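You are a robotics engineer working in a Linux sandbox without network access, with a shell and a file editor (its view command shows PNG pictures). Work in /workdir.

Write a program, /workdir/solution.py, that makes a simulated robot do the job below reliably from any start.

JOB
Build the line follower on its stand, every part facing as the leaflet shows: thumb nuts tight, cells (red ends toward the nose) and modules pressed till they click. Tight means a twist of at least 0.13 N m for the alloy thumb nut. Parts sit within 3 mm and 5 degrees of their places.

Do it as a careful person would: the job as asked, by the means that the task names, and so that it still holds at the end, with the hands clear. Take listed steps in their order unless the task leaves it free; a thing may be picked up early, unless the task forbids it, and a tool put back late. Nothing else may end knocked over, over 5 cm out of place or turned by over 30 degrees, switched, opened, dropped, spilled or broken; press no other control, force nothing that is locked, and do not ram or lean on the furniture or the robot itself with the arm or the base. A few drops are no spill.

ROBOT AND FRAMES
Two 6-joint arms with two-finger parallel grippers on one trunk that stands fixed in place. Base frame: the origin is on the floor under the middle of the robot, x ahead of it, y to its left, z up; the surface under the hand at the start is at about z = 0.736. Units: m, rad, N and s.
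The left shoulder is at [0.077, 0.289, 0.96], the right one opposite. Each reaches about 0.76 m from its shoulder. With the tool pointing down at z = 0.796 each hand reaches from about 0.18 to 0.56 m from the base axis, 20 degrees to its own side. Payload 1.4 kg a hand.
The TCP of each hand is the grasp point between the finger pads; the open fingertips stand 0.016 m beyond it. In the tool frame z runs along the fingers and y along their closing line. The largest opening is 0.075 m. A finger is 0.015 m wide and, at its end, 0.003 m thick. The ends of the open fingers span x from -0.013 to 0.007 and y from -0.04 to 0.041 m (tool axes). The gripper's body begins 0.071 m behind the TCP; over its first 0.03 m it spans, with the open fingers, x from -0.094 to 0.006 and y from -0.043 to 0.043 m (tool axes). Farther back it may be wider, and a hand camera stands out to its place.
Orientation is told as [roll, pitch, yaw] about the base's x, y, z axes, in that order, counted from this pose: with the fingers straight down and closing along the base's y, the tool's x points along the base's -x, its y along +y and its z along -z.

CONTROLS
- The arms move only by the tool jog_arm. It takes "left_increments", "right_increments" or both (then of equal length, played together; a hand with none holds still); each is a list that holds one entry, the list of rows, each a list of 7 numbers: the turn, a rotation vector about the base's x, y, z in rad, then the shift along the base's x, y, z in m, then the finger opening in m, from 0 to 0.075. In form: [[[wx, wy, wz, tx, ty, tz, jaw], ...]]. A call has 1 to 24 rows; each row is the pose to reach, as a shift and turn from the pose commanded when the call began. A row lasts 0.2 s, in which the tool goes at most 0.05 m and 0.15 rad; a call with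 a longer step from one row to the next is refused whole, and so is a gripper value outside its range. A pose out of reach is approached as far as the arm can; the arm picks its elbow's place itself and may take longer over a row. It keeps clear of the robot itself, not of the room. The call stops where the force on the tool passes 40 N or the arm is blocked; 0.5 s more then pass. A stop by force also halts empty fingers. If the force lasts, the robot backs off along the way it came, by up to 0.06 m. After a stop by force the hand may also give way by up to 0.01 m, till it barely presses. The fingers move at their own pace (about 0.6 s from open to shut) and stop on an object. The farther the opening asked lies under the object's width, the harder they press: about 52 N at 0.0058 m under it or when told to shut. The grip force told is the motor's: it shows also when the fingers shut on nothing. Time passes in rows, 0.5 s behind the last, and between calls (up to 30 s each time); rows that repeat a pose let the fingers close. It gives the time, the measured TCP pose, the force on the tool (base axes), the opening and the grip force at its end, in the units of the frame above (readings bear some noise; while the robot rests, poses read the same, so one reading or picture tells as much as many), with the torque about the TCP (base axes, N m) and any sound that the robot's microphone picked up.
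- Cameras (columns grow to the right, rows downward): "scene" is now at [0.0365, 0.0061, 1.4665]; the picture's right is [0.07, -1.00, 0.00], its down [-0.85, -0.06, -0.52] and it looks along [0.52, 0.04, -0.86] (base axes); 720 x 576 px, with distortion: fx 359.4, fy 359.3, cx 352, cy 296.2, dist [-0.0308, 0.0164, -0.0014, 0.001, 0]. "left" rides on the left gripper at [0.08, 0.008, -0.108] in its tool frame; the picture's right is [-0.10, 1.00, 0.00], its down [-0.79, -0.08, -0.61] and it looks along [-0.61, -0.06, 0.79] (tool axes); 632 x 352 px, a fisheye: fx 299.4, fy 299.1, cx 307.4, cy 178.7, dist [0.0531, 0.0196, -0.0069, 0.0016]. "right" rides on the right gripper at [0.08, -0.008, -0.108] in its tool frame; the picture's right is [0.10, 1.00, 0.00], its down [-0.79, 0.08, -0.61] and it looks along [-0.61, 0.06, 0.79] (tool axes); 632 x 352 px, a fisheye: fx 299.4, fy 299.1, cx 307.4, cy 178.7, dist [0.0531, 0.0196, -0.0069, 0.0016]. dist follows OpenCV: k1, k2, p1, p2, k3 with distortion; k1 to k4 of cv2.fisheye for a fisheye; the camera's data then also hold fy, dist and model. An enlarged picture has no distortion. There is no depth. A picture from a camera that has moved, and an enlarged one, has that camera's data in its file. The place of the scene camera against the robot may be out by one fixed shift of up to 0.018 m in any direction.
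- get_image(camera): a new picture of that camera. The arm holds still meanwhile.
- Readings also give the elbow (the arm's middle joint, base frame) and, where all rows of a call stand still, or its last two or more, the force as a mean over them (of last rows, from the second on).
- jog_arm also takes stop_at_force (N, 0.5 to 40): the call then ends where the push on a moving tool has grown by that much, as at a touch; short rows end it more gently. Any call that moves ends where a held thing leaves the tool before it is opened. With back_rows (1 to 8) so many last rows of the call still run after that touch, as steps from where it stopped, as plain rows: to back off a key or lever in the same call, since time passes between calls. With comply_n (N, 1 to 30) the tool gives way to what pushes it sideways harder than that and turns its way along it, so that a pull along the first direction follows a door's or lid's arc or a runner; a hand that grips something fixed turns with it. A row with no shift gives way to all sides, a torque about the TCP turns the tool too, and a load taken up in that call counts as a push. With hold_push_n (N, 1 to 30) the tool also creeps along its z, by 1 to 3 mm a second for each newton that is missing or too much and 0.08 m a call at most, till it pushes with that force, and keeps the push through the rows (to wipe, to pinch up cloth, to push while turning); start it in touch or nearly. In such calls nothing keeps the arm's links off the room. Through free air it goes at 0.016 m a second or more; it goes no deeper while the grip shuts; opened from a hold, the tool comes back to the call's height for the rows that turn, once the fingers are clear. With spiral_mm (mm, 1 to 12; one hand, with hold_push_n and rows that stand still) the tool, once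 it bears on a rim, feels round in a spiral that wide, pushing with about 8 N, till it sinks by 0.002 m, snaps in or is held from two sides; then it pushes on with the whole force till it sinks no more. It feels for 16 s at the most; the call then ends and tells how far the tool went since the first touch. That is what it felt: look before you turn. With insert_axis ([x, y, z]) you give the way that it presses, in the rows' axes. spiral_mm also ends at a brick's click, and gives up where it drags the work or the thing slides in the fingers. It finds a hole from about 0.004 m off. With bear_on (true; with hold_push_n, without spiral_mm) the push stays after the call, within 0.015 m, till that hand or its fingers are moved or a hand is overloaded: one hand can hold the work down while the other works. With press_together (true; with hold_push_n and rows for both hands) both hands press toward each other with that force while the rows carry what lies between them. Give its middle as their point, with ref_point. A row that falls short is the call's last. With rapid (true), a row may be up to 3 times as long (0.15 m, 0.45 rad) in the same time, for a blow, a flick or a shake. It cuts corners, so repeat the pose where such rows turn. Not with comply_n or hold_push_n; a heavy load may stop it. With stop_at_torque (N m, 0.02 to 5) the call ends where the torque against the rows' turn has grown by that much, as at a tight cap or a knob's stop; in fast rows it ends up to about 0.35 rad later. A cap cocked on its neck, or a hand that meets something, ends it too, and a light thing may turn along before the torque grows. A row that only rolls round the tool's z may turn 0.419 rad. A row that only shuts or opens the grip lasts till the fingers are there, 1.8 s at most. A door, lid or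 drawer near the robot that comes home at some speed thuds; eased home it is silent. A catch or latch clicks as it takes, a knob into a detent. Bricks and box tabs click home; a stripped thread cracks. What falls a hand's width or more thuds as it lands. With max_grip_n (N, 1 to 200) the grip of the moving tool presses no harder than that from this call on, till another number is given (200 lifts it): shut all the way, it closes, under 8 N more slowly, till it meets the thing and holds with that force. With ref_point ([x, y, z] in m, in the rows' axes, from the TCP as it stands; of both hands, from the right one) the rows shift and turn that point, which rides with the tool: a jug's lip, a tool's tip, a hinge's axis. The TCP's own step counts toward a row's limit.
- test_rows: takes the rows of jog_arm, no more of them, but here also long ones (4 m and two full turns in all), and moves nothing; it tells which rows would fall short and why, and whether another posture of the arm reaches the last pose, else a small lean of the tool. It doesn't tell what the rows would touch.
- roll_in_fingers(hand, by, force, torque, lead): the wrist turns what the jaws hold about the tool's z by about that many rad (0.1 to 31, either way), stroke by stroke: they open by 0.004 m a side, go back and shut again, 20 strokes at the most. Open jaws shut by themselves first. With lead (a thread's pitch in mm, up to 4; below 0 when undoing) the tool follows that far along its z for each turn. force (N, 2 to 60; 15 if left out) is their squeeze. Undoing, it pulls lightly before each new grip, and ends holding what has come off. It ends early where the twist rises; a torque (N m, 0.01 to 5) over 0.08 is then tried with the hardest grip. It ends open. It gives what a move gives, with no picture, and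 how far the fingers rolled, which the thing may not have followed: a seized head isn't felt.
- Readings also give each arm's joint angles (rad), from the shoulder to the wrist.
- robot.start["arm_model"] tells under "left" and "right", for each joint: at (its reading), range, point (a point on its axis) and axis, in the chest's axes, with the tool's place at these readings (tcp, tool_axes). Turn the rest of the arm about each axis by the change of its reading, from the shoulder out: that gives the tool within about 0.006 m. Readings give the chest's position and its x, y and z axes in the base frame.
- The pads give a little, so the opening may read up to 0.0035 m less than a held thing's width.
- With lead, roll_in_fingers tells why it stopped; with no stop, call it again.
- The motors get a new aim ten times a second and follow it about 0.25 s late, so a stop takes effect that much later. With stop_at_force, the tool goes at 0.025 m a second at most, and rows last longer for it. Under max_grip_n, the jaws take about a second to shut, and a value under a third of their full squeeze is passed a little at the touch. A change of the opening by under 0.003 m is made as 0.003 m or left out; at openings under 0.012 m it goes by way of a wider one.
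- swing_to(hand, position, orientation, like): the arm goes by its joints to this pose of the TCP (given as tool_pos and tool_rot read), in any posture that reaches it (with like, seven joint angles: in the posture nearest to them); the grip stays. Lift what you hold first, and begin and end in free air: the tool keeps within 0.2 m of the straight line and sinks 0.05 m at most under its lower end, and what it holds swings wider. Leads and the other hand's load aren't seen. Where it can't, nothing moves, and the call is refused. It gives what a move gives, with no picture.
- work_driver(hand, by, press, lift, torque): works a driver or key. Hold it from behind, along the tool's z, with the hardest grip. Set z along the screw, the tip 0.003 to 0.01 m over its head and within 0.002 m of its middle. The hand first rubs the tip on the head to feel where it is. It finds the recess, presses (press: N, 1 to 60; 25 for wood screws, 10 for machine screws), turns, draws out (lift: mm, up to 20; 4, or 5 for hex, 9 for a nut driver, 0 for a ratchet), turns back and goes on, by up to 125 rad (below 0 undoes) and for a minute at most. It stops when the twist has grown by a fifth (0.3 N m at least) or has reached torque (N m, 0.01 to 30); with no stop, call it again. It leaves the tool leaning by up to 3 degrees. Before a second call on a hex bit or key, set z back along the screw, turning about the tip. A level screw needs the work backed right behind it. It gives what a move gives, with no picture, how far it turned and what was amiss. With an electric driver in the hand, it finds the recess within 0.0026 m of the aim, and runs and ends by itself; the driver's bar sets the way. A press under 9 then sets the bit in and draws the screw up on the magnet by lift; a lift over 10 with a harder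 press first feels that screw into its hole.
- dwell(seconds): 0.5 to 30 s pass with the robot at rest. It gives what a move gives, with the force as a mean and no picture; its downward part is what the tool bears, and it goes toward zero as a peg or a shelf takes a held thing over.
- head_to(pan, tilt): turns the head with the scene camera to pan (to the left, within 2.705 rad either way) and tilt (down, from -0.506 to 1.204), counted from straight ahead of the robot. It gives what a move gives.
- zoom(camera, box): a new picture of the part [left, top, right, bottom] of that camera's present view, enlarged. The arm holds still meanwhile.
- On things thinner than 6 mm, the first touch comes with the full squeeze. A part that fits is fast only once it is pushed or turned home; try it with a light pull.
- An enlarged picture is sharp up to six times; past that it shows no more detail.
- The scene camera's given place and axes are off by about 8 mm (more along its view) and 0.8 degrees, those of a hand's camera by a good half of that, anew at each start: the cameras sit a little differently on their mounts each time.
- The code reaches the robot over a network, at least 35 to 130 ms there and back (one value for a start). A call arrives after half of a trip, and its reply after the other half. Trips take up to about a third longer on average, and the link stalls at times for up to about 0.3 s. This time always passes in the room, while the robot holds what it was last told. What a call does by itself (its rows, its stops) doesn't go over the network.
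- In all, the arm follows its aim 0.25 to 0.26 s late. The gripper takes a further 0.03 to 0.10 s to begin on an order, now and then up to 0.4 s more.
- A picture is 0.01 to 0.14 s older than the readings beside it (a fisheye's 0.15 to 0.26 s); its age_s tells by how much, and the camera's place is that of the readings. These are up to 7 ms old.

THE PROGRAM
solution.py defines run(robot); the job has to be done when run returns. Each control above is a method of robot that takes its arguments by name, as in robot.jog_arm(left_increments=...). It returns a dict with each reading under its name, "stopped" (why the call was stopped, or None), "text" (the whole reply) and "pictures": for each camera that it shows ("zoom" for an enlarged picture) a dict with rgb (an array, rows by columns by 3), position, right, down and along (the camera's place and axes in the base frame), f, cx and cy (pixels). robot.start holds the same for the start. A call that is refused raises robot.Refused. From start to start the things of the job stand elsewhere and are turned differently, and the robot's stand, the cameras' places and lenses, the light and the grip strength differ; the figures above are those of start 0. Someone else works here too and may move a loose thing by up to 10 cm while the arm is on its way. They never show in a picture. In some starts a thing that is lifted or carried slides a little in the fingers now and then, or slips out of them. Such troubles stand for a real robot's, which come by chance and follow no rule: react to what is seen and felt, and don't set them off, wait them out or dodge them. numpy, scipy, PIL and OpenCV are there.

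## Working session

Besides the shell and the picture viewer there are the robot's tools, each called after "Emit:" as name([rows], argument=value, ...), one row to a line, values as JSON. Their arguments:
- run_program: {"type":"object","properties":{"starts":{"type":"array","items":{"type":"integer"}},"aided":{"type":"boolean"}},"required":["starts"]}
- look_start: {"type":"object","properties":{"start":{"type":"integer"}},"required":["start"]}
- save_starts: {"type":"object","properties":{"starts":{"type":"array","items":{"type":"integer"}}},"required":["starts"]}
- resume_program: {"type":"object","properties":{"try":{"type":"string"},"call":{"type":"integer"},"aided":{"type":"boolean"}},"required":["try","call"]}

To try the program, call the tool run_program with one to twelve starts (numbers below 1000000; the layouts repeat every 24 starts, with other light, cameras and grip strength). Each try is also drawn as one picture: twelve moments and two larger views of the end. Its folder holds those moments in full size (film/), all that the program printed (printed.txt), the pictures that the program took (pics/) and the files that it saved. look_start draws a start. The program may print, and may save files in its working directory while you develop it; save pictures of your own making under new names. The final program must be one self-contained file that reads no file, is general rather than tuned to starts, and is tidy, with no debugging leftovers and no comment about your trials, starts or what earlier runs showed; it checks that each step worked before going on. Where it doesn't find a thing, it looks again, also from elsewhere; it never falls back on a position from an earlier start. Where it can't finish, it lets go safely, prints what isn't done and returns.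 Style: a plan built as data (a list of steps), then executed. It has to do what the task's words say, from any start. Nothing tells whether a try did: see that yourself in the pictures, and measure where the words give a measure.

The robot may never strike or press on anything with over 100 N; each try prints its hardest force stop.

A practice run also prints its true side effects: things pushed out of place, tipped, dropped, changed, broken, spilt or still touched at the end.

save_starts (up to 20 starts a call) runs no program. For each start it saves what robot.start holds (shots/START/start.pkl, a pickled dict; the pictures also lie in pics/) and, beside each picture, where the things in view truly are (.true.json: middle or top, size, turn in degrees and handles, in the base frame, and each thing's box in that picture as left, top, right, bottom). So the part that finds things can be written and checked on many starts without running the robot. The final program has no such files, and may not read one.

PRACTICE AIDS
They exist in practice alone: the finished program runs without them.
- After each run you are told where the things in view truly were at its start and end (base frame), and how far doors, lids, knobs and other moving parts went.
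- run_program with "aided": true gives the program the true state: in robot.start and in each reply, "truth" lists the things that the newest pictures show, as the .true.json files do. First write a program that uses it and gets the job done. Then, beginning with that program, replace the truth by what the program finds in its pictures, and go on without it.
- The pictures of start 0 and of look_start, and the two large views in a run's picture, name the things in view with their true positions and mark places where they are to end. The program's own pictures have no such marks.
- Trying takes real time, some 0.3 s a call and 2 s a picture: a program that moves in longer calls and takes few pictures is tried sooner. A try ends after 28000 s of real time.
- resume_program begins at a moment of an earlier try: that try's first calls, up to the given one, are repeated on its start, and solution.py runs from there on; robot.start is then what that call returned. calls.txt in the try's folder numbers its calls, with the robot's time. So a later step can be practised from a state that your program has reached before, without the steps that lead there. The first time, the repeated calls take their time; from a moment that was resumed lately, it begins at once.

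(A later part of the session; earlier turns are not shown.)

```bash
cd /workdir; cat dev/src/c_kit.py dev/src/d_vision.py
```

```text
# ----------------------------------------------------------------------------
# The kit (mm). The board's frame has its origin under the middle of the chassis,
# x toward the tail, y away from the robot and z up from the board's top.
# ----------------------------------------------------------------------------

BOARD_LOW, BOARD_HIGH = np.array([-428.5, -129.8]) * MM, np.array([430.7, 359.2]) * MM
TABLE = -12 * MM
PLATE = 24
DECK_TOP = 57
SOCKET_BASE = 2.5
SOCKETS = {"line sensor": (11, 18), "range sensor": (11, 24), "buzzer": (11, 13),
           "driver": (15.2, 20), "controller": (15.2, 38)}
SIDES = (-1, 1)


def over_board(points):
    return np.all((points[..., :2] > BOARD_LOW) & (points[..., :2] < BOARD_HIGH), axis=-1)


def socket(kind, x, y, z):
    spacing, length = SOCKETS[kind]
    rows = [block(x + side * spacing / 2, y, 2.54, length, z, z + SOCKET_BASE, "black") for side in SIDES]
    return rows + [block(x, y, spacing - 3.7, 0.7 * length, z, z + 6, "black")]


def stud(x, low, high):
    return [rod("z", x, 0, 2.5, low, high - 0.8, "steel", sides=12),
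            rod("z", x, 0, 2.5, high - 0.8, high, "white", sides=12, taper=0.68)]


def chassis():
    z = PLATE
    pieces = [block(-98, 0, 72, 92, z - 4, z, "grey"), block(16, 0, 156, 72, z - 4, z, "grey"),
              block(114, 0, 40, 119.6, z - 4, z, "grey"), *socket("range sensor", -78.1, 0, z), *stud(114, z, 66)]
    for x in (-48, 72):
        pieces += [rod("z", x, 0, 6.55, z, 54, "brass", sides=6, phase=np.pi / 6), *stud(x, 54, 68)]
    for side in SIDES:
        y = 17.5 * side
        pieces += [*socket("line sensor", -114.1, 29 * side, z),
                   block(-22.6, y, 2.9, 15.8, z, z + 16.9, "red"), block(46.6, y, 2.9, 15.8, z, z + 16.9, "black"),
                   block(12, y, 50, 8, z, z + 1.9, "black"),
                   block(-32.3, y + 0.8, 8, 1.85, z, z + 0.2, "pink"), block(-32.3, y + 0.8, 1.85, 8, z, z + 0.2, "pink"),
                   block(114, 6.35 * side, 33.8, 2.4, z, z + 12.3, "grey"),
                   block(114, 60.9 * side, 33.8, 1.9, z, z + 7.5, "grey")]
        for other in SIDES:
            pieces += [block(x, y + 11.1 * other, 5.8, 2.8, z, z + 11.9, "black") for x in (-12, 36)]
            pieces += [block(114 + 15 * other, 34 * side, 3.9, 43.9, z, z + 14.3, "grey"),
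                       block(114 + 11.25 * other, 4.3 * side, 3.3, 6.3, z, z + 30.8, "grey")]
    return pieces


def leaflet():
    foot = np.array([157.5, 5.3])
    up, back = np.array([0.497, 0.868]) * 283, np.array([0.868, -0.497]) * 2
    return prism("x", [foot, foot + back, foot + back + up, foot + up], -209.2, 211, "white")


def bench():
    """The board with all that is fixed to it."""
    middle, size = (BOARD_LOW + BOARD_HIGH) / 2 / MM, (BOARD_HIGH - BOARD_LOW) / MM
    pieces = [block(*middle, *size, -12, 0, "wood"), block(0, 7, 1260, 785, -40, -12, "table", edges=False),
              leaflet(), block(1, -114, 120, 16, 0, 0.3, "white"),
              block(-72, 0, 76, 80, 0, PLATE - 4, "cream"), block(98, 0, 64, 80, 0, PLATE - 4, "cream")]
    for side in SIDES:
        pieces += [block(x, 39.8 * side, 17.4, 6.4, 0, 27.8, "cream") for x in (-52.9, 84.7)]
        pieces.append(block(-394, -20 + 22 * side, 32, 7.8, 0, 12, "wood"))
        for x in (-317.1, -217.1):
            pieces.append(block(x + 15.7 * side, 24.8, 6.6, 43, 0, 26.7, "cream"))
            pieces += [block(x + 20 * other, -70 + 11.1 * side, 8.8, 2.8, 0, 6.2, "cream") for other in SIDES]
    return pieces + [block(x, 24.8, 31, 43, 0, 20, "cream") for x in (-317.1, -217.1)]


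def drive_unit():
    """Its origin is on the axis at the motor's inner end; the wheel lies toward -y."""
    return [rod("y", 0, 0, 12.3, -4.5, 0, "black"), rod("y", 0, 0, 12.3, -30.4, -4.5, "white"),
            rod("y", 0, 0, 12.3, -50.6, -30.4, "yellow"), rod("y", 0, 0, 2, -57.5, -50.6, "steel", sides=8, edges=False),
            rod("y", 0, 0, 30.05, -61.5, -57.5, "black", sides=36, taper=0.962),
            rod("y", 0, 0, 30.05, -61.5, -65.5, "black", sides=36, taper=0.962),
            rod("y", 0, 0, 25, -65.52, -57.48, "yellow", sides=36)]


def clamp_bar():
    return [block(0, 0, 18, 84, 0, 6, "red"), rod("z", 0, 0, 3.3, -0.02, 6.02, "bore", sides=16)]


def thumb_nut():
    return [rod("z", 0, 0, 8.75, 0, 12, "steel"), rod("z", 0, 0, 2.8, -0.02, 12.02, "bore", sides=16)]


def cell():
    return [rod("x", 0, 0, 9, -24, 32.5, "green"), rod("x", 0, 0, 9, -31.5, -24, "red"),
            rod("x", 0, 0, 3.15, -33, -31.5, "steel", sides=12)]


def deck():
    return [block(0, 0, 148, 58, 0, 3, "white"),
            *[rod("z", 60 * side, 0, 3.2, -0.02, 3.02, "bore", sides=16) for side in SIDES],
            *socket("buzzer", -31, 0, 3), *socket("driver", -2, 0, 3), *socket("controller", 29, 0, 3),
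            prism("z", [(-71.2, -20.8), (-62, -26.8), (-62, -14.8)], 3, 3.05, "red"),
            block(-55.5, -20.8, 13, 4.8, 3, 3.05, "red")]


def module(kind, width, length, colour):
    """A circuit board, 8.5 to 10.1 mm high, on two socket strips."""
    spacing, strip = SOCKETS[kind]
    return [block(0, 0, width, length, 8.5, 10.1, colour),
            *[block(side * spacing / 2, 0, 2.54, strip, 0, 8.5, "black") for side in SIDES]]


def line_sensor():
    return [*module("line sensor", 16, 24, "purple"), block(0, 0, 7, 9, 10.1, 14.1, "black"),
            *[block(0, 8.6 * side, 5, 2, 10.1, 11.3, "white") for side in SIDES]]


def controller():
    return [*module("controller", 18, 45, "blue"), block(0, 3.1, 8.6, 8.6, 10.1, 11.1, "black"),
            block(0, 14.4, 4, 3, 10.1, 12.1, "white"), block(0, -19.5, 8, 8, 10.1, 13.6, "steel")]


def driver():
    return [*module("driver", 20, 28, "red"), block(0, -4, 8, 7, 10.1, 11.2, "black"),
            block(0, 9.1, 16, 7, 10.1, 18, "green")]


def buzzer():
    return [*module("buzzer", 16, 16, "orange"), rod("z", 0, 0, 6, 10.1, 18.1, "black"),
            rod("z", 0, 0, 1, 18.1, 18.2, "white", sides=8)]


def range_sensor():
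    return [*module("range sensor", 16, 28, "teal"), block(3.9, 0, 1.6, 45, 10.1, 30.9, "teal"),
            *[rod("x", 13 * side, 20.5, 8, -8.2, 3.1, "steel") for side in SIDES]]


SOLIDS = {"drive unit": Solid(drive_unit()), "clamp bar": Solid(clamp_bar()), "thumb nut": Solid(thumb_nut()),
          "cell": Solid(cell()), "deck": Solid(deck()), "buzzer": Solid(buzzer()), "driver": Solid(driver()),
          "controller": Solid(controller()), "range sensor": Solid(range_sensor()), "line sensor": Solid(line_sensor())}
BENCH, CHASSIS = Solid(bench()), Solid(chassis())

# The parts that wait on rests of the bench, and where the rests hold them.
RESTS = [("drive unit", shift(-0.2171, 0.0504, 0.0325)), ("drive unit", shift(-0.3171, 0.0504, 0.0325)),
         ("clamp bar", shift(-0.394, -0.020, 0.012)), ("deck", shift(0.2712, 0.065, 0.012))]

# Sections of a finger: z, the span of x, and the span of y outward from the pad (tool axes).
FINGER = [(16, -4.5, 3, 0.5, 2.3), (14.7, -6, 6.2, -0.05, 2.75), (-12, -28, 6.2, 0.45, 7.55),
          (-26.3, -40, 6.4, 1.5, 13.35), (-47.7, -62.7, 6.6, 2.8, 22.1), (-53.8, -86, 6.6, 3.75, 24.8),
          (-62.8, -93.6, 6.6, 5, 24.6)]


def gripper(opening):
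    """The fingers and the body of a hand; only the front of the fingers has edges to be fitted."""
    def ring(side, z, x0, x1, y0, y1):
        return [(x, side * (y + opening / MM / 2), z) for x, y in ((x0, y0), (x1, y0), (x1, y1), (x0, y1))]
    return Solid([Piece(np.array(ring(side, *a) + ring(side, *b)) * MM, "finger", edges=b[0] > -50)
                  for side in SIDES for a, b in zip(FINGER, FINGER[1:])]
                 + [block(-45, 0, 96, 96, -100, -58, "finger", edges=False),
                    block(-44, 0, 62, 62, -200, -100, "finger", edges=False)])


# ----------------------------------------------------------------------------
# Fitting solids to pictures
# ----------------------------------------------------------------------------

TONE_MIX = np.array([[1 / 3, 1 / 3, 1 / 3], [1.1, -1.1, 0], [0.45, 0.45, -0.9]], np.float32)


def tones(light, level):
    """Log brightness and two hues: steps in these do not depend on the light's strength or cast."""
    return 0.5 * np.log(light.astype(np.float32) + np.float32(0.3 * level) ** 2) @ TONE_MIX.T


class View:
    """A distortion-free picture, with its camera's pose in the frame of the board."""

    def __init__(self, picture, pose):
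        self.rgb = np.ascontiguousarray(picture["rgb"])
        self.f = float(picture["f"])
        self.centre = np.array([picture["cx"], picture["cy"]], float) - 0.5
        self.size = np.array(self.rgb.shape[1::-1])
        self.pose = pose
        self.level = float(self.rgb.mean()) + 5
        self._smooth = {}

    def smooth(self, sigma):
        """The blurred picture in linear light."""
        if sigma not in self._smooth:
            self._smooth[sigma] = cv2.GaussianBlur(self.rgb.astype(np.float32) ** 2, (0, 0), sigma)
        return self._smooth[sigma]

    def pixels(self, local):
        return self.f * local[..., :2] / np.maximum(local[..., 2:], 1e-4) + self.centre

    def project(self, points):
        return self.pixels(apply(inverse(self.pose), points))

    def rays(self, pixels):
        return np.c_[(pixels - self.centre) / self.f, np.ones(len(pixels))]

    def on_level(self, pixels, height):
        """Where the rays through these pixels meet a level plane."""
        rays = self.rays(np.atleast_2d(pixels)) @ self.pose[:3, :3].T
        reach = (height - self.pose[2, 3]) / np.minimum(rays[:, 2], -1e-3)
        return self.pose[:3, 3] + rays * reach[:, None]

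    def inside(self, pixels, border=0):
        return np.all((pixels >= border) & (pixels <= self.size - 1 - border), axis=-1)


def trace(view, bodies, pixels):
    """Depth, expected colour and index of the nearest of the (solid, pose) bodies at these pixels."""
    rays = view.rays(pixels)
    depth = np.full(len(rays), 9.0)
    colour = np.tile(np.array(COLOURS["table"], float), (len(rays), 1))
    rise, shiny, owner = np.ones(len(rays)), np.zeros(len(rays), bool), np.full(len(rays), -1)
    if not len(rays):
        return depth, colour, owner
    u, v = pixels.T.copy()
    for index, (solid, pose) in enumerate(bodies):
        to_camera = inverse(view.pose) @ pose
        local = apply(to_camera, solid.corners)
        starts = solid.corner_at[:-1]
        at = view.pixels(local)
        low, high = np.minimum.reduceat(at, starts), np.maximum.reduceat(at, starts)
        shown = (np.maximum.reduceat(local[:, 2], starts) > 0) & np.all(
            (high >= pixels.min(0)) & (low <= pixels.max(0)), axis=1)
        normals = solid.planes[:, :3] @ to_camera[:3, :3].T
        offsets = solid.planes[:, 3] + normals @ to_camera[:3, 3]
        upward = solid.planes[:, :3] @ pose[2, :3]
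        for k in np.flatnonzero(shown):
            near = np.flatnonzero((u >= low[k, 0]) & (u <= high[k, 0]) & (v >= low[k, 1]) & (v <= high[k, 1]))
            if not len(near):
                continue
            faces = slice(solid.plane_at[k], solid.plane_at[k + 1])
            slope = normals[faces] @ rays[near].T + 1e-12
            reach = offsets[faces, None] / slope
            entries = np.where(slope < 0, reach, -np.inf)
            entry = entries.max(0)
            hit = (entry < np.where(slope > 0, reach, np.inf).min(0)) & (entry > 0) & (entry < depth[near])
            face = entries[:, hit].argmax(0) + faces.start
            near = near[hit]
            depth[near], owner[near] = entry[hit], index
            colour[near], rise[near], shiny[near] = solid.face_colour[face], upward[face], solid.face_shiny[face]
    shade = 0.58 + 0.42 * np.clip(rise, -0.4, 1)
    mirror = shiny & (rise < 0.3)
    if mirror.any():
        spot = apply(view.pose, rays[mirror] * depth[mirror, None])
        on_board = over_board(spot)[:, None]
        colour[mirror] = np.where(on_board, COLOURS["wood"], COLOURS["table"])
        shade[mirror] = 0.72
    return depth, colour * shade[:, None], owner


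@dataclass
class Outline:
    """Points on the edges that a camera should see, with the step of tone expected across each."""
    points: np.ndarray
    pixels: np.ndarray
    normals: np.ndarray
    steps: np.ndarray
    weights: np.ndarray
    body: np.ndarray
    ends: np.ndarray
    shares: np.ndarray


def outline(view, bodies, others, spacing):
    rows = []
    for index, (solid, pose) in enumerate(bodies):
        to_camera = inverse(view.pose) @ pose
        local = apply(to_camera, solid.corners)
        front = solid.planes[:, :3] @ inverse(to_camera)[:3, 3] > solid.planes[:, 3]
        a, b, left, right, soft = solid.edges.T
        keep = np.where(soft, front[left] != front[right], front[left] | front[right])
        a, b = a[keep], b[keep]
        start, along = local[a], local[b] - local[a]
        first, last = np.zeros(len(a)), np.ones(len(a))
        lo, hi = -view.centre / view.f, (view.size - view.centre) / view.f
        for bound in ([1, 0, -lo[0]], [-1, 0, hi[0]], [0, 1, -lo[1]], [0, -1, hi[1]]):
            value, slope = start @ bound, along @ bound + 1e-15
            first = np.where(slope > 0, np.maximum(first, -value / slope), first)
            last = np.where(slope < 0, np.minimum(last, -value / slope), last)
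        line = view.pixels(start + last[:, None] * along) - view.pixels(start + first[:, None] * along)
        length = np.linalg.norm(line, axis=1) * (last > first)
        count = np.where(length > 0.25 * spacing, np.ceil(length / spacing), 0).astype(int)
        edge = np.repeat(np.arange(len(a)), count)
        place = (np.arange(len(edge)) - (np.cumsum(count) - count)[edge] + 0.5) / count[edge]
        share = first[edge] + place * (last - first)[edge]
        rows.append(np.c_[start[edge] + share[:, None] * along[edge],
                          line[edge, ::-1] * [-1, 1] / length[edge, None],
                          length[edge] / count[edge] / spacing, np.full(len(edge), index),
                          a[edge], b[edge], share])
    rows = np.vstack(rows)
    pixels, normals, z = view.pixels(rows[:, :3]), rows[:, 3:5], rows[:, 2]
    probes = np.vstack([pixels + offset * normals for offset in (-1.0, 1.0, -3.5, 3.5)])
    depth, colour, owner = (x.reshape(4, len(rows), *x.shape[1:]) for x in trace(view, bodies + others, probes))
    slack = 0.4 * MM + 6 * z / view.f
    own = (np.abs(depth[:2] - z) < slack) & (owner[:2] == rows[:, 6])
    tone = tones(colour ** 2, 110)
    steps = tone[1] - tone[0]
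    size = np.linalg.norm(steps, axis=1)
    rival = np.maximum(*(np.sum(beside * steps, axis=1) for beside in (tone[0] - tone[2], tone[3] - tone[1])))
    keep = (own.any(0) & np.all(depth[:2] > z - slack, axis=0) & view.inside(pixels, 4)
            & (size > 0.1) & (rival < 0.8 * size ** 2))
    weights = (rows[:, 5] * np.clip(size / 0.5, 0.3, 1))[keep]
    rows, steps = rows[keep], steps[keep]
    return Outline(apply(view.pose, rows[:, :3]), pixels[keep], normals[keep], steps, weights,
                   rows[:, 6].astype(int), rows[:, 7:9].astype(int), rows[:, 9])


def edges_near(view, line, reach):
    """For each outline point the best few edges across it: their offsets (px) and their likeness."""
    stride = max(1, int(reach // 7))
    offsets = np.arange(-int(reach / stride) - 2, int(reach / stride) + 3) * float(stride)
    image = view.smooth(0.8 * stride)
    across = line.pixels[:, None] + offsets[None, :, None] * line.normals[:, None]
    along = 1.5 * stride * line.normals[:, None, ::-1] * [1, -1]
    profile = sum(cv2.remap(image, (across + k * along).astype(np.float32), None, cv2.INTER_LINEAR,
                            borderMode=cv2.BORDER_REPLICATE) for k in (-1, 0, 1)) / 3
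    slope = profile[:, 2:] - profile[:, :-2]
    level = 2 * (profile[:, 2:-2] + np.float32(0.3 * view.level) ** 2)
    size = np.linalg.norm(line.steps, axis=1)[:, None]
    toward = ((line.steps / size) @ TONE_MIX).astype(np.float32)[:, None] / level
    left, mid, right = (np.sum(part * toward, axis=2) for part in (slope[:, :-2], slope[:, 1:-1], slope[:, 2:]))
    against = np.sqrt(np.maximum(np.sum(((slope[:, 1:-1] / level) @ TONE_MIX.T) ** 2, axis=2) - mid ** 2, 0))
    likeness = np.clip((mid - 0.5 * against - 0.015) / (0.05 + 0.25 * np.minimum(size, 1)), 0, 1)
    likeness *= (mid >= left) & (mid > right)
    places = offsets[2:-2] + stride * 0.5 * (left - right) / np.minimum(left - 2 * mid + right, -1e-9)
    best = np.argsort(-likeness * (1 + 0.05 * mid), axis=1)[:, :4]
    return np.clip(np.take_along_axis(places, best, 1), -99, 99), np.take_along_axis(likeness, best, 1)


def sensitivity(view, points, normals, pivot):
    """How outline points move along their normals (px) with a twist of their body about a pivot."""
    local = apply(inverse(view.pose), points)
    gradient = np.c_[normals, -np.sum(normals * local[:, :2], axis=1) / local[:, 2]] * (view.f / local[:, 2:])
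    gradient = gradient @ view.pose[:3, :3].T
    return np.c_[np.cross(points - pivot, gradient), gradient]


def pick_edges(offsets, likeness, travelled, width):
    misses = offsets - travelled[:, None]
    worth = likeness / (1 + (misses / width) ** 2) ** 2
    best = worth.argmax(1)[:, None]
    return np.take_along_axis(misses, best, 1)[:, 0], np.take_along_axis(worth, best, 1)[:, 0]


@dataclass
class Fit:
    motion: np.ndarray
    certainty: np.ndarray
    match: float
    support: float


def fit_edges(views, bodies, others, pivot, prior, reaches=(12, 5, 3), start=None, spacing=6):
    """The rigid motion of the bodies that lays their edges on those of the pictures.

    The prior is the inverse covariance of that motion as a twist about the pivot.
    """
    total = np.eye(4) if start is None else start
    result = Fit(total, prior, 0.0, 0.0)
    for reach in reaches:
        placed = [(solid, total @ pose) for solid, pose in bodies]
        seen = []
        for view in views:
            line = outline(view, placed, others, spacing * (1.5 if reach > 8 else 1))
            if len(line.points):
                seen.append((view, line, *edges_near(view, line, reach), apply(inverse(total), line.points)))
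        if not seen:
            break
        for width in np.geomspace(0.7 * reach, max(0.2 * reach, 0.9), 5):
            normal, pull, found, expected = prior.copy(), -prior @ twist_of(total, pivot), 0.0, 0.0
            here = apply(total, pivot)
            for view, line, offsets, likeness, original in seen:
                points = apply(total, original)
                travelled = np.sum((view.project(points) - line.pixels) * line.normals, axis=1)
                misses, worth = pick_edges(offsets, likeness, travelled, width)
                rows = sensitivity(view, points, line.normals, here)
                weights = line.weights * worth / max(width, 1.0) ** 2
                normal += rows.T @ (rows * weights[:, None])
                pull += rows.T @ (weights * misses)
                found += line.weights @ np.minimum(1.5 * pick_edges(offsets, likeness, travelled, 2.5)[1], 1)
                expected += line.weights.sum()
            total = motion(np.linalg.solve(normal, pull), here) @ total
            result = Fit(total, normal, found / expected, found)
    return result


def slopes(image):
    """Softly clipped gradients of a picture of tones, six channels."""
    both = np.dstack([cv2.Sobel(image, cv2.CV_32F, 1, 0), cv2.Sobel(image, cv2.CV_32F, 0, 1)]) / 4
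    return both / (np.sqrt(np.sum(both ** 2, axis=2, keepdims=True)) + 0.12)


def search_shift(view, bodies, others, reach, rolls=(0.0,), scale=4, count=1):
    """The best few turns of the scene about the camera that lay an outline on the picture."""
    line = outline(view, bodies, others, 1.5 * scale)
    if not len(line.points):
        return []
    small = cv2.resize(view.smooth(0.4 * scale), None, fx=1 / scale, fy=1 / scale, interpolation=cv2.INTER_AREA)
    margin = int(reach / scale) + 1
    field_ = np.pad(slopes(tones(small, view.level)), ((margin + 20,) * 2, (margin + 20,) * 2, (0, 0)))
    middle = np.average(line.pixels, axis=0, weights=line.weights)
    steps = line.steps * (line.weights / np.linalg.norm(line.steps, axis=1))[:, None]
    found = []
    for roll in rolls:
        spin = rot_z(roll)[:2, :2]
        at = np.round(((line.pixels - middle) @ spin.T + middle + 0.5) / scale - 0.5).astype(int)
        at = np.clip(at, -20, np.array(small.shape[1::-1]) + 19)
        normals = line.normals @ spin.T
        low, size = at.min(0), np.ptp(at, axis=0) + 1
        stencil = np.zeros((size[1], size[0], 6), np.float32)
        np.add.at(stencil, (at[:, 1] - low[1], at[:, 0] - low[0]), np.c_[steps * normals[:, :1], steps * normals[:, 1:]])
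        window = field_[low[1] + 20:low[1] + 20 + size[1] + 2 * margin, low[0] + 20:low[0] + 20 + size[0] + 2 * margin]
        score = sum(cv2.matchTemplate(np.ascontiguousarray(window[..., k:k + 3]),
                                      np.ascontiguousarray(stencil[..., k:k + 3]), cv2.TM_CCORR) for k in (0, 3))
        peaks = np.argwhere(score == cv2.dilate(score, np.ones((5, 5))))
        for row, column in peaks[np.argsort(-score[tuple(peaks.T)])[:count]]:
            old, new = view.rays(np.array([middle, middle + scale * (np.array([column, row]) - margin)]))
            turn = frame(rot_between(old, new) @ rot(unit(old) * roll))
            found.append((score[row, column] / line.weights.sum(), view.pose @ turn @ inverse(view.pose)))
    return sorted(found, key=lambda item: -item[0])[:count]
```

```bash
cd /workdir; cat dev/src/e_arm.py dev/src/f_eye.py
```

```text
# ----------------------------------------------------------------------------
# An arm: its kinematics, its calibration from pictures and its moves
# ----------------------------------------------------------------------------

TOOL_DOWN = np.diag([-1.0, 1, -1])
LINKS = np.array([[0, 0, 0], [20, 0, 0], [0, 0, 264], [245, 0, 60], [74, 0, 0], [0, 0, 0]]) * MM
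JOINT_AXES, JOINT_SIGNS = (2, 1, 1, 1, 2, 0), (1, 1, 1, 1, -1, 1)
WRIST_TO_TOOL = frame(rot_y(np.pi / 2), (0.1663, 0, -0.044))
JOINT_LOW = np.array([-1.6, -1.5, -1.05, -1.5, -1.5, -2.03])
JOINT_HIGH = np.array([1.6, 2.0, 1.4, 1.5, 1.5, 2.03])
LINK_MASSES = np.array([0.15, 1.14, 0.69, 0.46, 0.37, 0.9])
LINK_MIDDLES = np.array([[0, 0, 0], [0, 0, 130], [125, 0, 55], [50, 0, 0], [10, 0, 0], [70, 0, -20]]) * MM
MOTOR_STIFFNESS = np.array([80.0, 80, 80, 10, 10, 10])
IDLE_FRICTION = np.array([4.5, 6, 5, 8, 10, 10]) * 1e-3
LOAD_FRICTION = 0.13
SAG = np.array([0, 0.04, 0.07, 0.07, 0, 0])
AIM_SCATTER = np.array([1.5, 2.5, 4.0, 3.0, 2.2, 1.8]) * 1e-3
GEAR_PLAY = np.array([2.7, 0, 0, 0, 0.7, 0.9]) * 1e-3
OPEN = 0.075


class Trouble(Exception):
    """A step did not go as planned."""


def link_frames(q):
    """The frames of the six links for joint angles (..., 6), from the arm's foot."""
    frames = [np.eye(4)]
    for k in range(6):
        frames.append(frames[-1] @ frame(rot_axis(JOINT_AXES[k], JOINT_SIGNS[k] * q[..., k]), LINKS[k]))
    return np.stack(frames[1:], axis=-3)


def forward(q):
    return link_frames(q)[..., 5, :, :] @ WRIST_TO_TOOL


def backward(T):
    """Joint angles for tool poses (..., 4, 4); the elbow is held straight where a pose is too far."""
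    wrist = T @ inverse(WRIST_TO_TOOL)
    x, y, z = np.moveaxis(wrist[..., :3, 3], -1, 0)
    swing = np.arctan2(y, x)
    hand = rot_z(-swing) @ wrist[..., :3, :3]
    lean = -np.arcsin(np.clip(hand[..., 1, 0], -1, 1))
    pitch = np.arctan2(-hand[..., 2, 0], hand[..., 0, 0])
    rest = rot_z(lean) @ rot_y(-pitch) @ hand
    out, up = np.hypot(x, y) - LINKS[1, 0] - LINKS[4, 0] * np.cos(pitch), z + LINKS[4, 0] * np.sin(pitch)
    upper, fore = LINKS[2, 2], norm(LINKS[3])
    bend = np.arccos(np.clip((out ** 2 + up ** 2 - upper ** 2 - fore ** 2) / (2 * upper * fore), -1, 1))
    shoulder = np.arctan2(out, up) - np.arctan2(fore * np.sin(bend), upper + fore * np.cos(bend))
    elbow = bend - np.arctan2(LINKS[3, 0], LINKS[3, 2])
    return np.stack([swing, shoulder, elbow, pitch - shoulder - elbow, lean,
                     np.arctan2(rest[..., 2, 1], rest[..., 1, 1])], axis=-1)


def joint_lines(q):
    frames = link_frames(q)
    axes = np.stack([JOINT_SIGNS[k] * frames[..., k, :3, JOINT_AXES[k]] for k in range(6)], axis=-2)
    return frames, axes, frames[..., :3, 3]


def jacobian(q, point):
    """The twist about a point of the hand (rows) for a turn of each joint (columns)."""
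    _, axes, origins = joint_lines(q)
    return np.swapaxes(np.concatenate([axes, np.cross(axes, point[..., None, :] - origins)], axis=-1), -1, -2)


def gravity_torques(q):
    frames, axes, origins = joint_lines(q)
    middles = (frames[..., :3, :3] @ LINK_MIDDLES[:, :, None])[..., 0] + origins
    carried = np.cumsum(LINK_MASSES[::-1])[::-1, None]
    moments = np.flip(np.cumsum(np.flip(middles * LINK_MASSES[:, None], -2), axis=-2), -2) - carried * origins
    return np.sum(np.cross(moments, [0, 0, -9.81]) * axes, axis=-1)


def read_pose(reply, hand):
    turn = Rotation.from_euler("xyz", reply[hand + "_tool_rot"]).as_matrix()
    return frame(turn @ TOOL_DOWN, reply[hand + "_tool_pos"])


def camera_pose(picture):
    left, _, right = np.linalg.svd(np.c_[picture["right"], picture["down"], picture["along"]])
    return frame(left @ right, picture["position"])


class Calibration:
    """Where a hand truly is, in the board's frame, at given motor readings.

    The unknowns are the pose of the arm's foot, offsets of the joints, their give under
    gravity and the seat of the tool. What the newest picture adds is trusted near where it was taken.
    """

    SPREAD = np.r_[0.01, 0.01, 0.03, 0.02, 0.02, 0.02, 0.02, 0.05, 0.07, 0.1, 0.04, 0.05,
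                   1e-4, 0.002, 0.004, 0.015, 0.015, 0.01, 0.01, 0.01, 0.01, 0.0015, 0.0015, 0.0015]
    UNEXPLAINED = np.r_[0.002, 0.002, 0.002, 0.0008, 0.0008, 0.0006]

    def __init__(self, foot):
        self.first_foot = foot
        self.sightings = []
        self.covariance = np.diag(self.SPREAD ** 2)
        self.latest = (np.zeros(6), np.zeros(6))
        self.adopt(np.zeros(24))

    def adopt(self, values):
        self.values = values
        self.foot = moved(self.first_foot, values[:6])
        self.seat = moved(np.eye(4), values[18:])

    def slack(self, q):
        return self.values[6:12] + self.values[12:18] * gravity_torques(q)

    def modelled(self, q):
        return self.foot @ forward(q + self.slack(q)) @ self.seat

    def local(self, q):
        where, residual = self.latest
        return residual * np.exp(-np.sum((q - where) ** 2) / 0.4 ** 2)

    def pose(self, q):
        return moved(self.modelled(q), self.local(q))

    def rough_joints(self, T):
        true = backward(inverse(self.foot) @ T @ inverse(self.seat))
        return true - self.slack(true - self.slack(true - self.values[6:12]))

    def joints(self, T):
        q = self.rough_joints(T)
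        for _ in range(2):
            q = self.rough_joints(moved(T, -self.local(q)))
        return q

    def jacobian(self, q, point):
        J = jacobian(q + self.slack(q), apply(inverse(self.foot), point))
        return np.kron(np.eye(2), self.foot[:3, :3]) @ J

    def slopes(self, q):
        """The twist of the tool for a change of each unknown."""
        T = self.modelled(q)
        J = self.jacobian(q, T[:3, 3])
        return np.c_[carry_twist(self.foot[:3, 3], T[:3, 3]), J, J * gravity_torques(q), np.kron(np.eye(2), T[:3, :3])]

    def doubt(self, q):
        """The covariance of the tool's pose."""
        slopes = self.slopes(q)
        return slopes @ self.covariance @ slopes.T + np.diag(self.UNEXPLAINED ** 2)

    def learn(self, q, pose, covariance):
        self.sightings = [s for s in self.sightings if norm(s[0] - q) > 0.08][-39:]
        self.sightings.append((q, pose, np.linalg.inv(covariance + np.diag(self.UNEXPLAINED ** 2))))
        for _ in range(3 if len(self.sightings) < 4 else 1):
            normal, pull = np.diag(self.SPREAD ** -2), -self.values / self.SPREAD ** 2
            for where, seen, weight in self.sightings:
                slopes, miss = self.slopes(where), difference(seen, self.modelled(where))
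                weight = weight / max(1.0, miss @ weight @ miss / 25) ** (len(self.sightings) > 5)
                normal += slopes.T @ weight @ slopes
                pull += slopes.T @ weight @ miss
            self.covariance = np.linalg.inv(normal)
            self.adopt(self.values + self.covariance @ pull)
        self.latest = (q, difference(pose, self.modelled(q)))


class Arm:
    """Moves are planned in joint angles; each joint's aim leads it by its friction and its play."""

    def __init__(self, robot, hand, board):
        self.robot, self.hand = robot, hand
        self.side = 1 if hand == "left" else -1
        self.stand = shift(0.06, 0.3 * self.side, 0.96)
        self.calibration = Calibration(inverse(board) @ self.stand)
        self.trim = np.zeros((2, 6))
        self.jaw = OPEN
        self.q = self.aim = self.motors = backward(inverse(self.stand) @ read_pose(robot.start, hand))
        self.take(robot.start)

    def take_pose(self, reading):
        """The links follow the motors once the play of the gears is used up."""
        self.motors = backward(inverse(self.stand) @ reading)
        self.q = np.clip(self.q, self.motors - GEAR_PLAY, self.motors + GEAR_PLAY)

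    def take(self, reply):
        """Take in the readings of a reply."""
        self.take_pose(read_pose(reply, self.hand))
        self.reply, self.rested = reply, False
        self.gap = reply[self.hand + "_finger_gap"]
        self.force = self.calibration.foot[:3, :3] @ reply[self.hand + "_ft_force"]

    @property
    def pose(self):
        return self.calibration.pose(self.q)

    def joints(self, T):
        return self.calibration.joints(T)

    def aim_for(self, q, direction):
        """The aims that bring the joints to these angles from a direction, or let them rest there."""
        torque = gravity_torques(q) / MOTOR_STIFFNESS
        lead = GEAR_PLAY + IDLE_FRICTION + LOAD_FRICTION * np.abs(torque)
        return q + direction * (lead + np.where(direction > 0, self.trim[0], self.trim[1])) - SAG * torque

    def learn_friction(self, meant, direction, gain):
        short = gain * np.clip((meant - self.q) * direction, -0.008, 0.008)
        self.trim = np.clip(self.trim + short * np.array([direction > 0, direction < 0]), -0.012, 0.02)

    def send(self, aims, jaws=None, **options):
        """Play joint aims, one a row, with more rows put in where a step is too long."""
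        jaws = [self.jaw] * len(aims) if jaws is None else jaws
        limit = np.array([0.14, 0.046]) * (3 if options.get("rapid") else 1)
        rows, last = [], self.aim
        for aim, jaw in zip(aims, jaws):
            count = 1
            while True:
                steps = np.linspace(last, aim, count + 1)
                poses = forward(steps)
                if np.all(np.linalg.norm(difference(poses[1:], poses[:-1]).reshape(-1, 2, 3), axis=2) < limit):
                    break
                count += 1
            rows += [(step, jaw) for step in steps[1:]]
            last = aim
        for first in range(0, len(rows), 24):
            batch = rows[first:first + 24]
            start = forward(self.aim)
            increments = [[*difference(forward(aim), start).tolist(), float(jaw)] for aim, jaw in batch]
            reply = self.robot.jog_arm(**{self.hand + "_increments": [increments]}, **options)
            self.take(reply)
            self.aim, self.jaw = batch[-1]
            if reply["stopped"]:
                self.aim = self.motors
                break
        return reply

    def follow(self, path, rest=1, **options):
        """Lead the joints through a path of joint angles, one a row, and learn their friction."""
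        path, start = np.array(path), self.q
        directions = np.clip(np.diff(np.vstack([start, path]), axis=0) / 1e-3, -1, 1)
        aims = list(self.aim_for(path, directions))
        reply = self.send(aims + aims[-1:] * rest, **options)
        if not reply["stopped"]:
            steady = (np.abs(directions[-2:].mean(0)) == 1) & (np.abs(path[-1] - start) > 0.005)
            slow = len(path) > 2 and np.abs(path[-1] - path[-3]).max() < 0.04
            self.learn_friction(path[-1], directions[-1] * steady * slow, 0.3)
        return reply

    def line(self, T, step=0.02):
        """Joint angles along the straight way to a pose."""
        start = self.pose
        twist = difference(T, start)
        count = int(max(norm(twist[3:]) / step, norm(twist[:3]) / 0.12)) + 1
        return [self.joints(between(start, T, (k + 1) / count)) for k in range(count)]

    def nudge(self, miss, point, tolerance):
        """Make up a small twist about a point with those joints that do it most surely."""
        J = self.calibration.jacobian(self.q, point) / tolerance[:, None]
        best = (np.inf, np.zeros(6))
        for chosen in itertools.product((0, 1), repeat=6):
            used = J * chosen
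            turn = np.linalg.solve(used.T @ used + np.eye(6) / 0.05 ** 2, used.T @ (miss / tolerance))
            cost = np.sum((used @ turn - miss / tolerance) ** 2) + 0.25 * np.sum((used * AIM_SCATTER) ** 2)
            best = min(best, (cost, turn), key=lambda item: item[0])
        meant, direction = self.q + best[1], np.sign(best[1])
        reply = self.send([self.aim_for(meant - 0.3 * direction * AIM_SCATTER, direction)] * 2)
        self.learn_friction(meant - 0.3 * direction * AIM_SCATTER, direction, 0.4)
        return reply

    def grip(self, opening, **options):
        """Move the fingers and let the joints rest."""
        return self.send([self.aim_for(self.q, np.zeros(6))] * 2, [opening] * 2, **options)
# ----------------------------------------------------------------------------
# Finding the board, and a hand with its camera
# ----------------------------------------------------------------------------

BOARD_HEIGHT = 0.75
SETTLING = 0.4


def find_board(picture):
    """The pose of the board in the base frame, from a picture of the scene camera, and how well it fits."""
    camera = camera_pose(picture)
    ahead = frame(rot_z(-90 * DEG), (0.52, 0, BOARD_HEIGHT))
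    view = View(picture, inverse(ahead) @ camera)
    bodies = [(BENCH, np.eye(4)), (CHASSIS, np.eye(4))] + [(SOLIDS[kind], pose) for kind, pose in RESTS]
    pixels = view.project(np.mgrid[-0.5:0.5:45j, -0.2:0.38:26j, 0:0:1j].reshape(3, -1).T)
    depth, colour, owner = trace(view, bodies, pixels)
    points = apply(view.pose, view.rays(pixels) * depth[:, None])[owner >= 0]
    emphasis = np.array([0.35, 1, 1], np.float32)
    expected = tones(colour[owner >= 0] ** 2, 110) * emphasis
    expected -= expected.mean(0)
    image = tones(view.smooth(view.f / 200), view.level) * emphasis
    guesses = []
    for yaw in np.arange(-30, 31, 2.5) * DEG:
        places = np.mgrid[-0.3:0.3:41j, -0.15:0.15:21j, 0:0:1j].reshape(3, -1).T
        at = view.project(points @ rot_z(yaw).T + places[:, None]).astype(np.float32)
        shown = view.inside(at)[..., None]
        seen = cv2.remap(image, at, None, cv2.INTER_NEAREST)
        seen = (seen - np.sum(seen * shown, axis=1, keepdims=True) / (shown.sum(1, keepdims=True) + 1)) * shown
        score = np.sum(seen * expected, axis=(1, 2)) / np.sqrt(np.sum(seen ** 2, axis=(1, 2)) + 1e-6)
        guesses.append((score.max(), frame(rot_z(yaw), places[score.argmax()])))
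    prior = stiffness(np.array([1, 1, 5]) * DEG, 0.02)
    fits = []
    for _, guess in sorted(guesses, key=lambda item: -item[0])[:3]:
        fit = fit_edges([view], [(solid, guess @ pose) for solid, pose in bodies], [], guess[:3, 3], prior,
                        (0.03 * view.f, 0.015 * view.f, 5, 3))
        fits.append((fit.match, ahead @ fit.motion @ guess))
    match, board = max(fits, key=lambda item: item[0])
    return frame(rot_z(np.arctan2(board[1, 0], board[0, 0])), (*board[:2, 3], BOARD_HEIGHT)), match


def fit_fingers(view, opening, prior):
    """Correct the pose of a view, given in the tool's frame, by the fingers that it shows."""
    bodies = [(gripper(opening), np.eye(4))]
    scale = view.f / 500
    fits = [fit_edges([view], bodies, [], view.pose[:3, 3], prior, (16 * scale, 8 * scale, 4, 3), start, spacing=4)
            for start in [None] + [turn for _, turn in search_shift(view, bodies, [], 40 * scale, count=2)]]
    return max(fits, key=lambda fit: fit.match)


class Hand(Arm):
    """An arm with its camera and with what it holds."""

    def __init__(self, robot, hand, board):
        super().__init__(robot, hand, board)
        lens = robot.start["pictures"][hand]
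        self.focal = np.array([[lens["f"], 0, lens["cx"]], [0, lens["fy"], lens["cy"]], [0, 0, 1]])
        self.distortion = np.array(lens["dist"], float)
        self.frame_size = np.array(lens["rgb"].shape[1::-1])
        self.told_mount = inverse(read_pose(robot.start, hand)) @ camera_pose(lens)
        self.mount = self.told_mount
        self.held = None
        self.hold = np.eye(4)

    @property
    def camera(self):
        return self.pose @ self.mount

    def picture(self, direction, half):
        """An enlarged picture round a direction of the camera, with this tangent of half its angle."""
        middle = direction[:2] / max(direction[2], 0.02)
        ends = cv2.fisheye.distortPoints(np.array([[middle - (half, 0), middle, middle + (half, 0)]]),
                                         self.focal, self.distortion)[0]
        box = np.clip([[ends[0, 0], ends[1, 1] - 10], [ends[2, 0], ends[1, 1] + 10]],
                      [(0, 0), (40, 20)], self.frame_size - [(40, 20), (0, 0)])
        if not self.rested:
            time.sleep(SETTLING)
            self.rested = True
        picture = self.robot.zoom(camera=self.hand, box=box.ravel().tolist())["pictures"]["zoom"]
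        self.take_pose(camera_pose(picture) @ inverse(self.told_mount))
        return picture

    def view(self, point, width):
        """A view of about this width round a point."""
        direction = apply(inverse(self.camera), point)
        picture = self.picture(direction, np.clip(width / 2 / direction[2], 0.2, 1.3))
        return View(picture, self.camera)

    def bodies(self, tool=None):
        tool = self.pose if tool is None else tool
        return [(gripper(self.gap), tool)] + ([(self.held.solid, tool @ self.hold)] if self.held else [])

    def learn_mount(self):
        """Find where the camera sits on the hand from pictures of the fingers."""
        prior = stiffness(0.7 * DEG, 5 * MM)
        for opening, half in ((OPEN, 0.55), (0.02, 0.4)):
            if abs(self.gap - opening) > 0.002:
                self.grip(opening)
            picture = self.picture(apply(inverse(self.mount), np.array([0, 0, -0.008])), half)
            fit = fit_fingers(View(picture, self.mount), self.gap, prior)
            if fit.match < 0.4:
                raise Trouble(f"the {self.hand} camera does not show its fingers")
            self.mount, prior = inverse(fit.motion) @ self.mount, fit.certainty / 4

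    def orient(self, view, landmarks, others):
        """Correct a view's pose, and the arm's calibration, by things whose places are known."""
        tool = self.pose
        pivot, others = tool[:3, 3], others + self.bodies()
        doubt = self.calibration.doubt(self.q)
        spread = np.sqrt(np.diag(doubt))
        reach = view.f * (norm(spread[:3]) + norm(spread[3:]) / view.pose[2, 3])
        prior = np.linalg.inv(4 * doubt)

        def fitted(start, first):
            start = np.eye(4) if start is None else start
            return fit_edges([view], landmarks, [(solid, start @ pose) for solid, pose in others], pivot, prior,
                             (first, 0.45 * first, 4, 3)[int(first < 12):], start, spacing=8)

        fits = [fitted(None, np.clip(1.5 * reach, 10, 24))]
        if reach > 14 or fits[0].match < 0.55:
            rolls = np.linspace(-0.15, 0.15, 9) if reach > 0.05 * view.f else (-0.02, 0, 0.02)
            turns = search_shift(view, landmarks, others, np.clip(3 * reach, 40, 160), rolls, count=3)
            fits += [fitted(turn, 20) for _, turn in turns]
        fit = max(fits, key=lambda fit: fit.match)
        if fit.match > 0.45 and fit.support > 12:
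            view.pose = inverse(fit.motion) @ view.pose
            others = others[:-len(self.bodies())] + self.bodies(view.pose @ inverse(self.mount))
            fit = fit_edges([view], landmarks, others, pivot, prior / 4, (3,), spacing=6)
            view.pose = inverse(fit.motion) @ view.pose
            self.calibration.learn(self.q, view.pose @ inverse(self.mount), 4 * np.linalg.inv(fit.certainty))
        return fit
```

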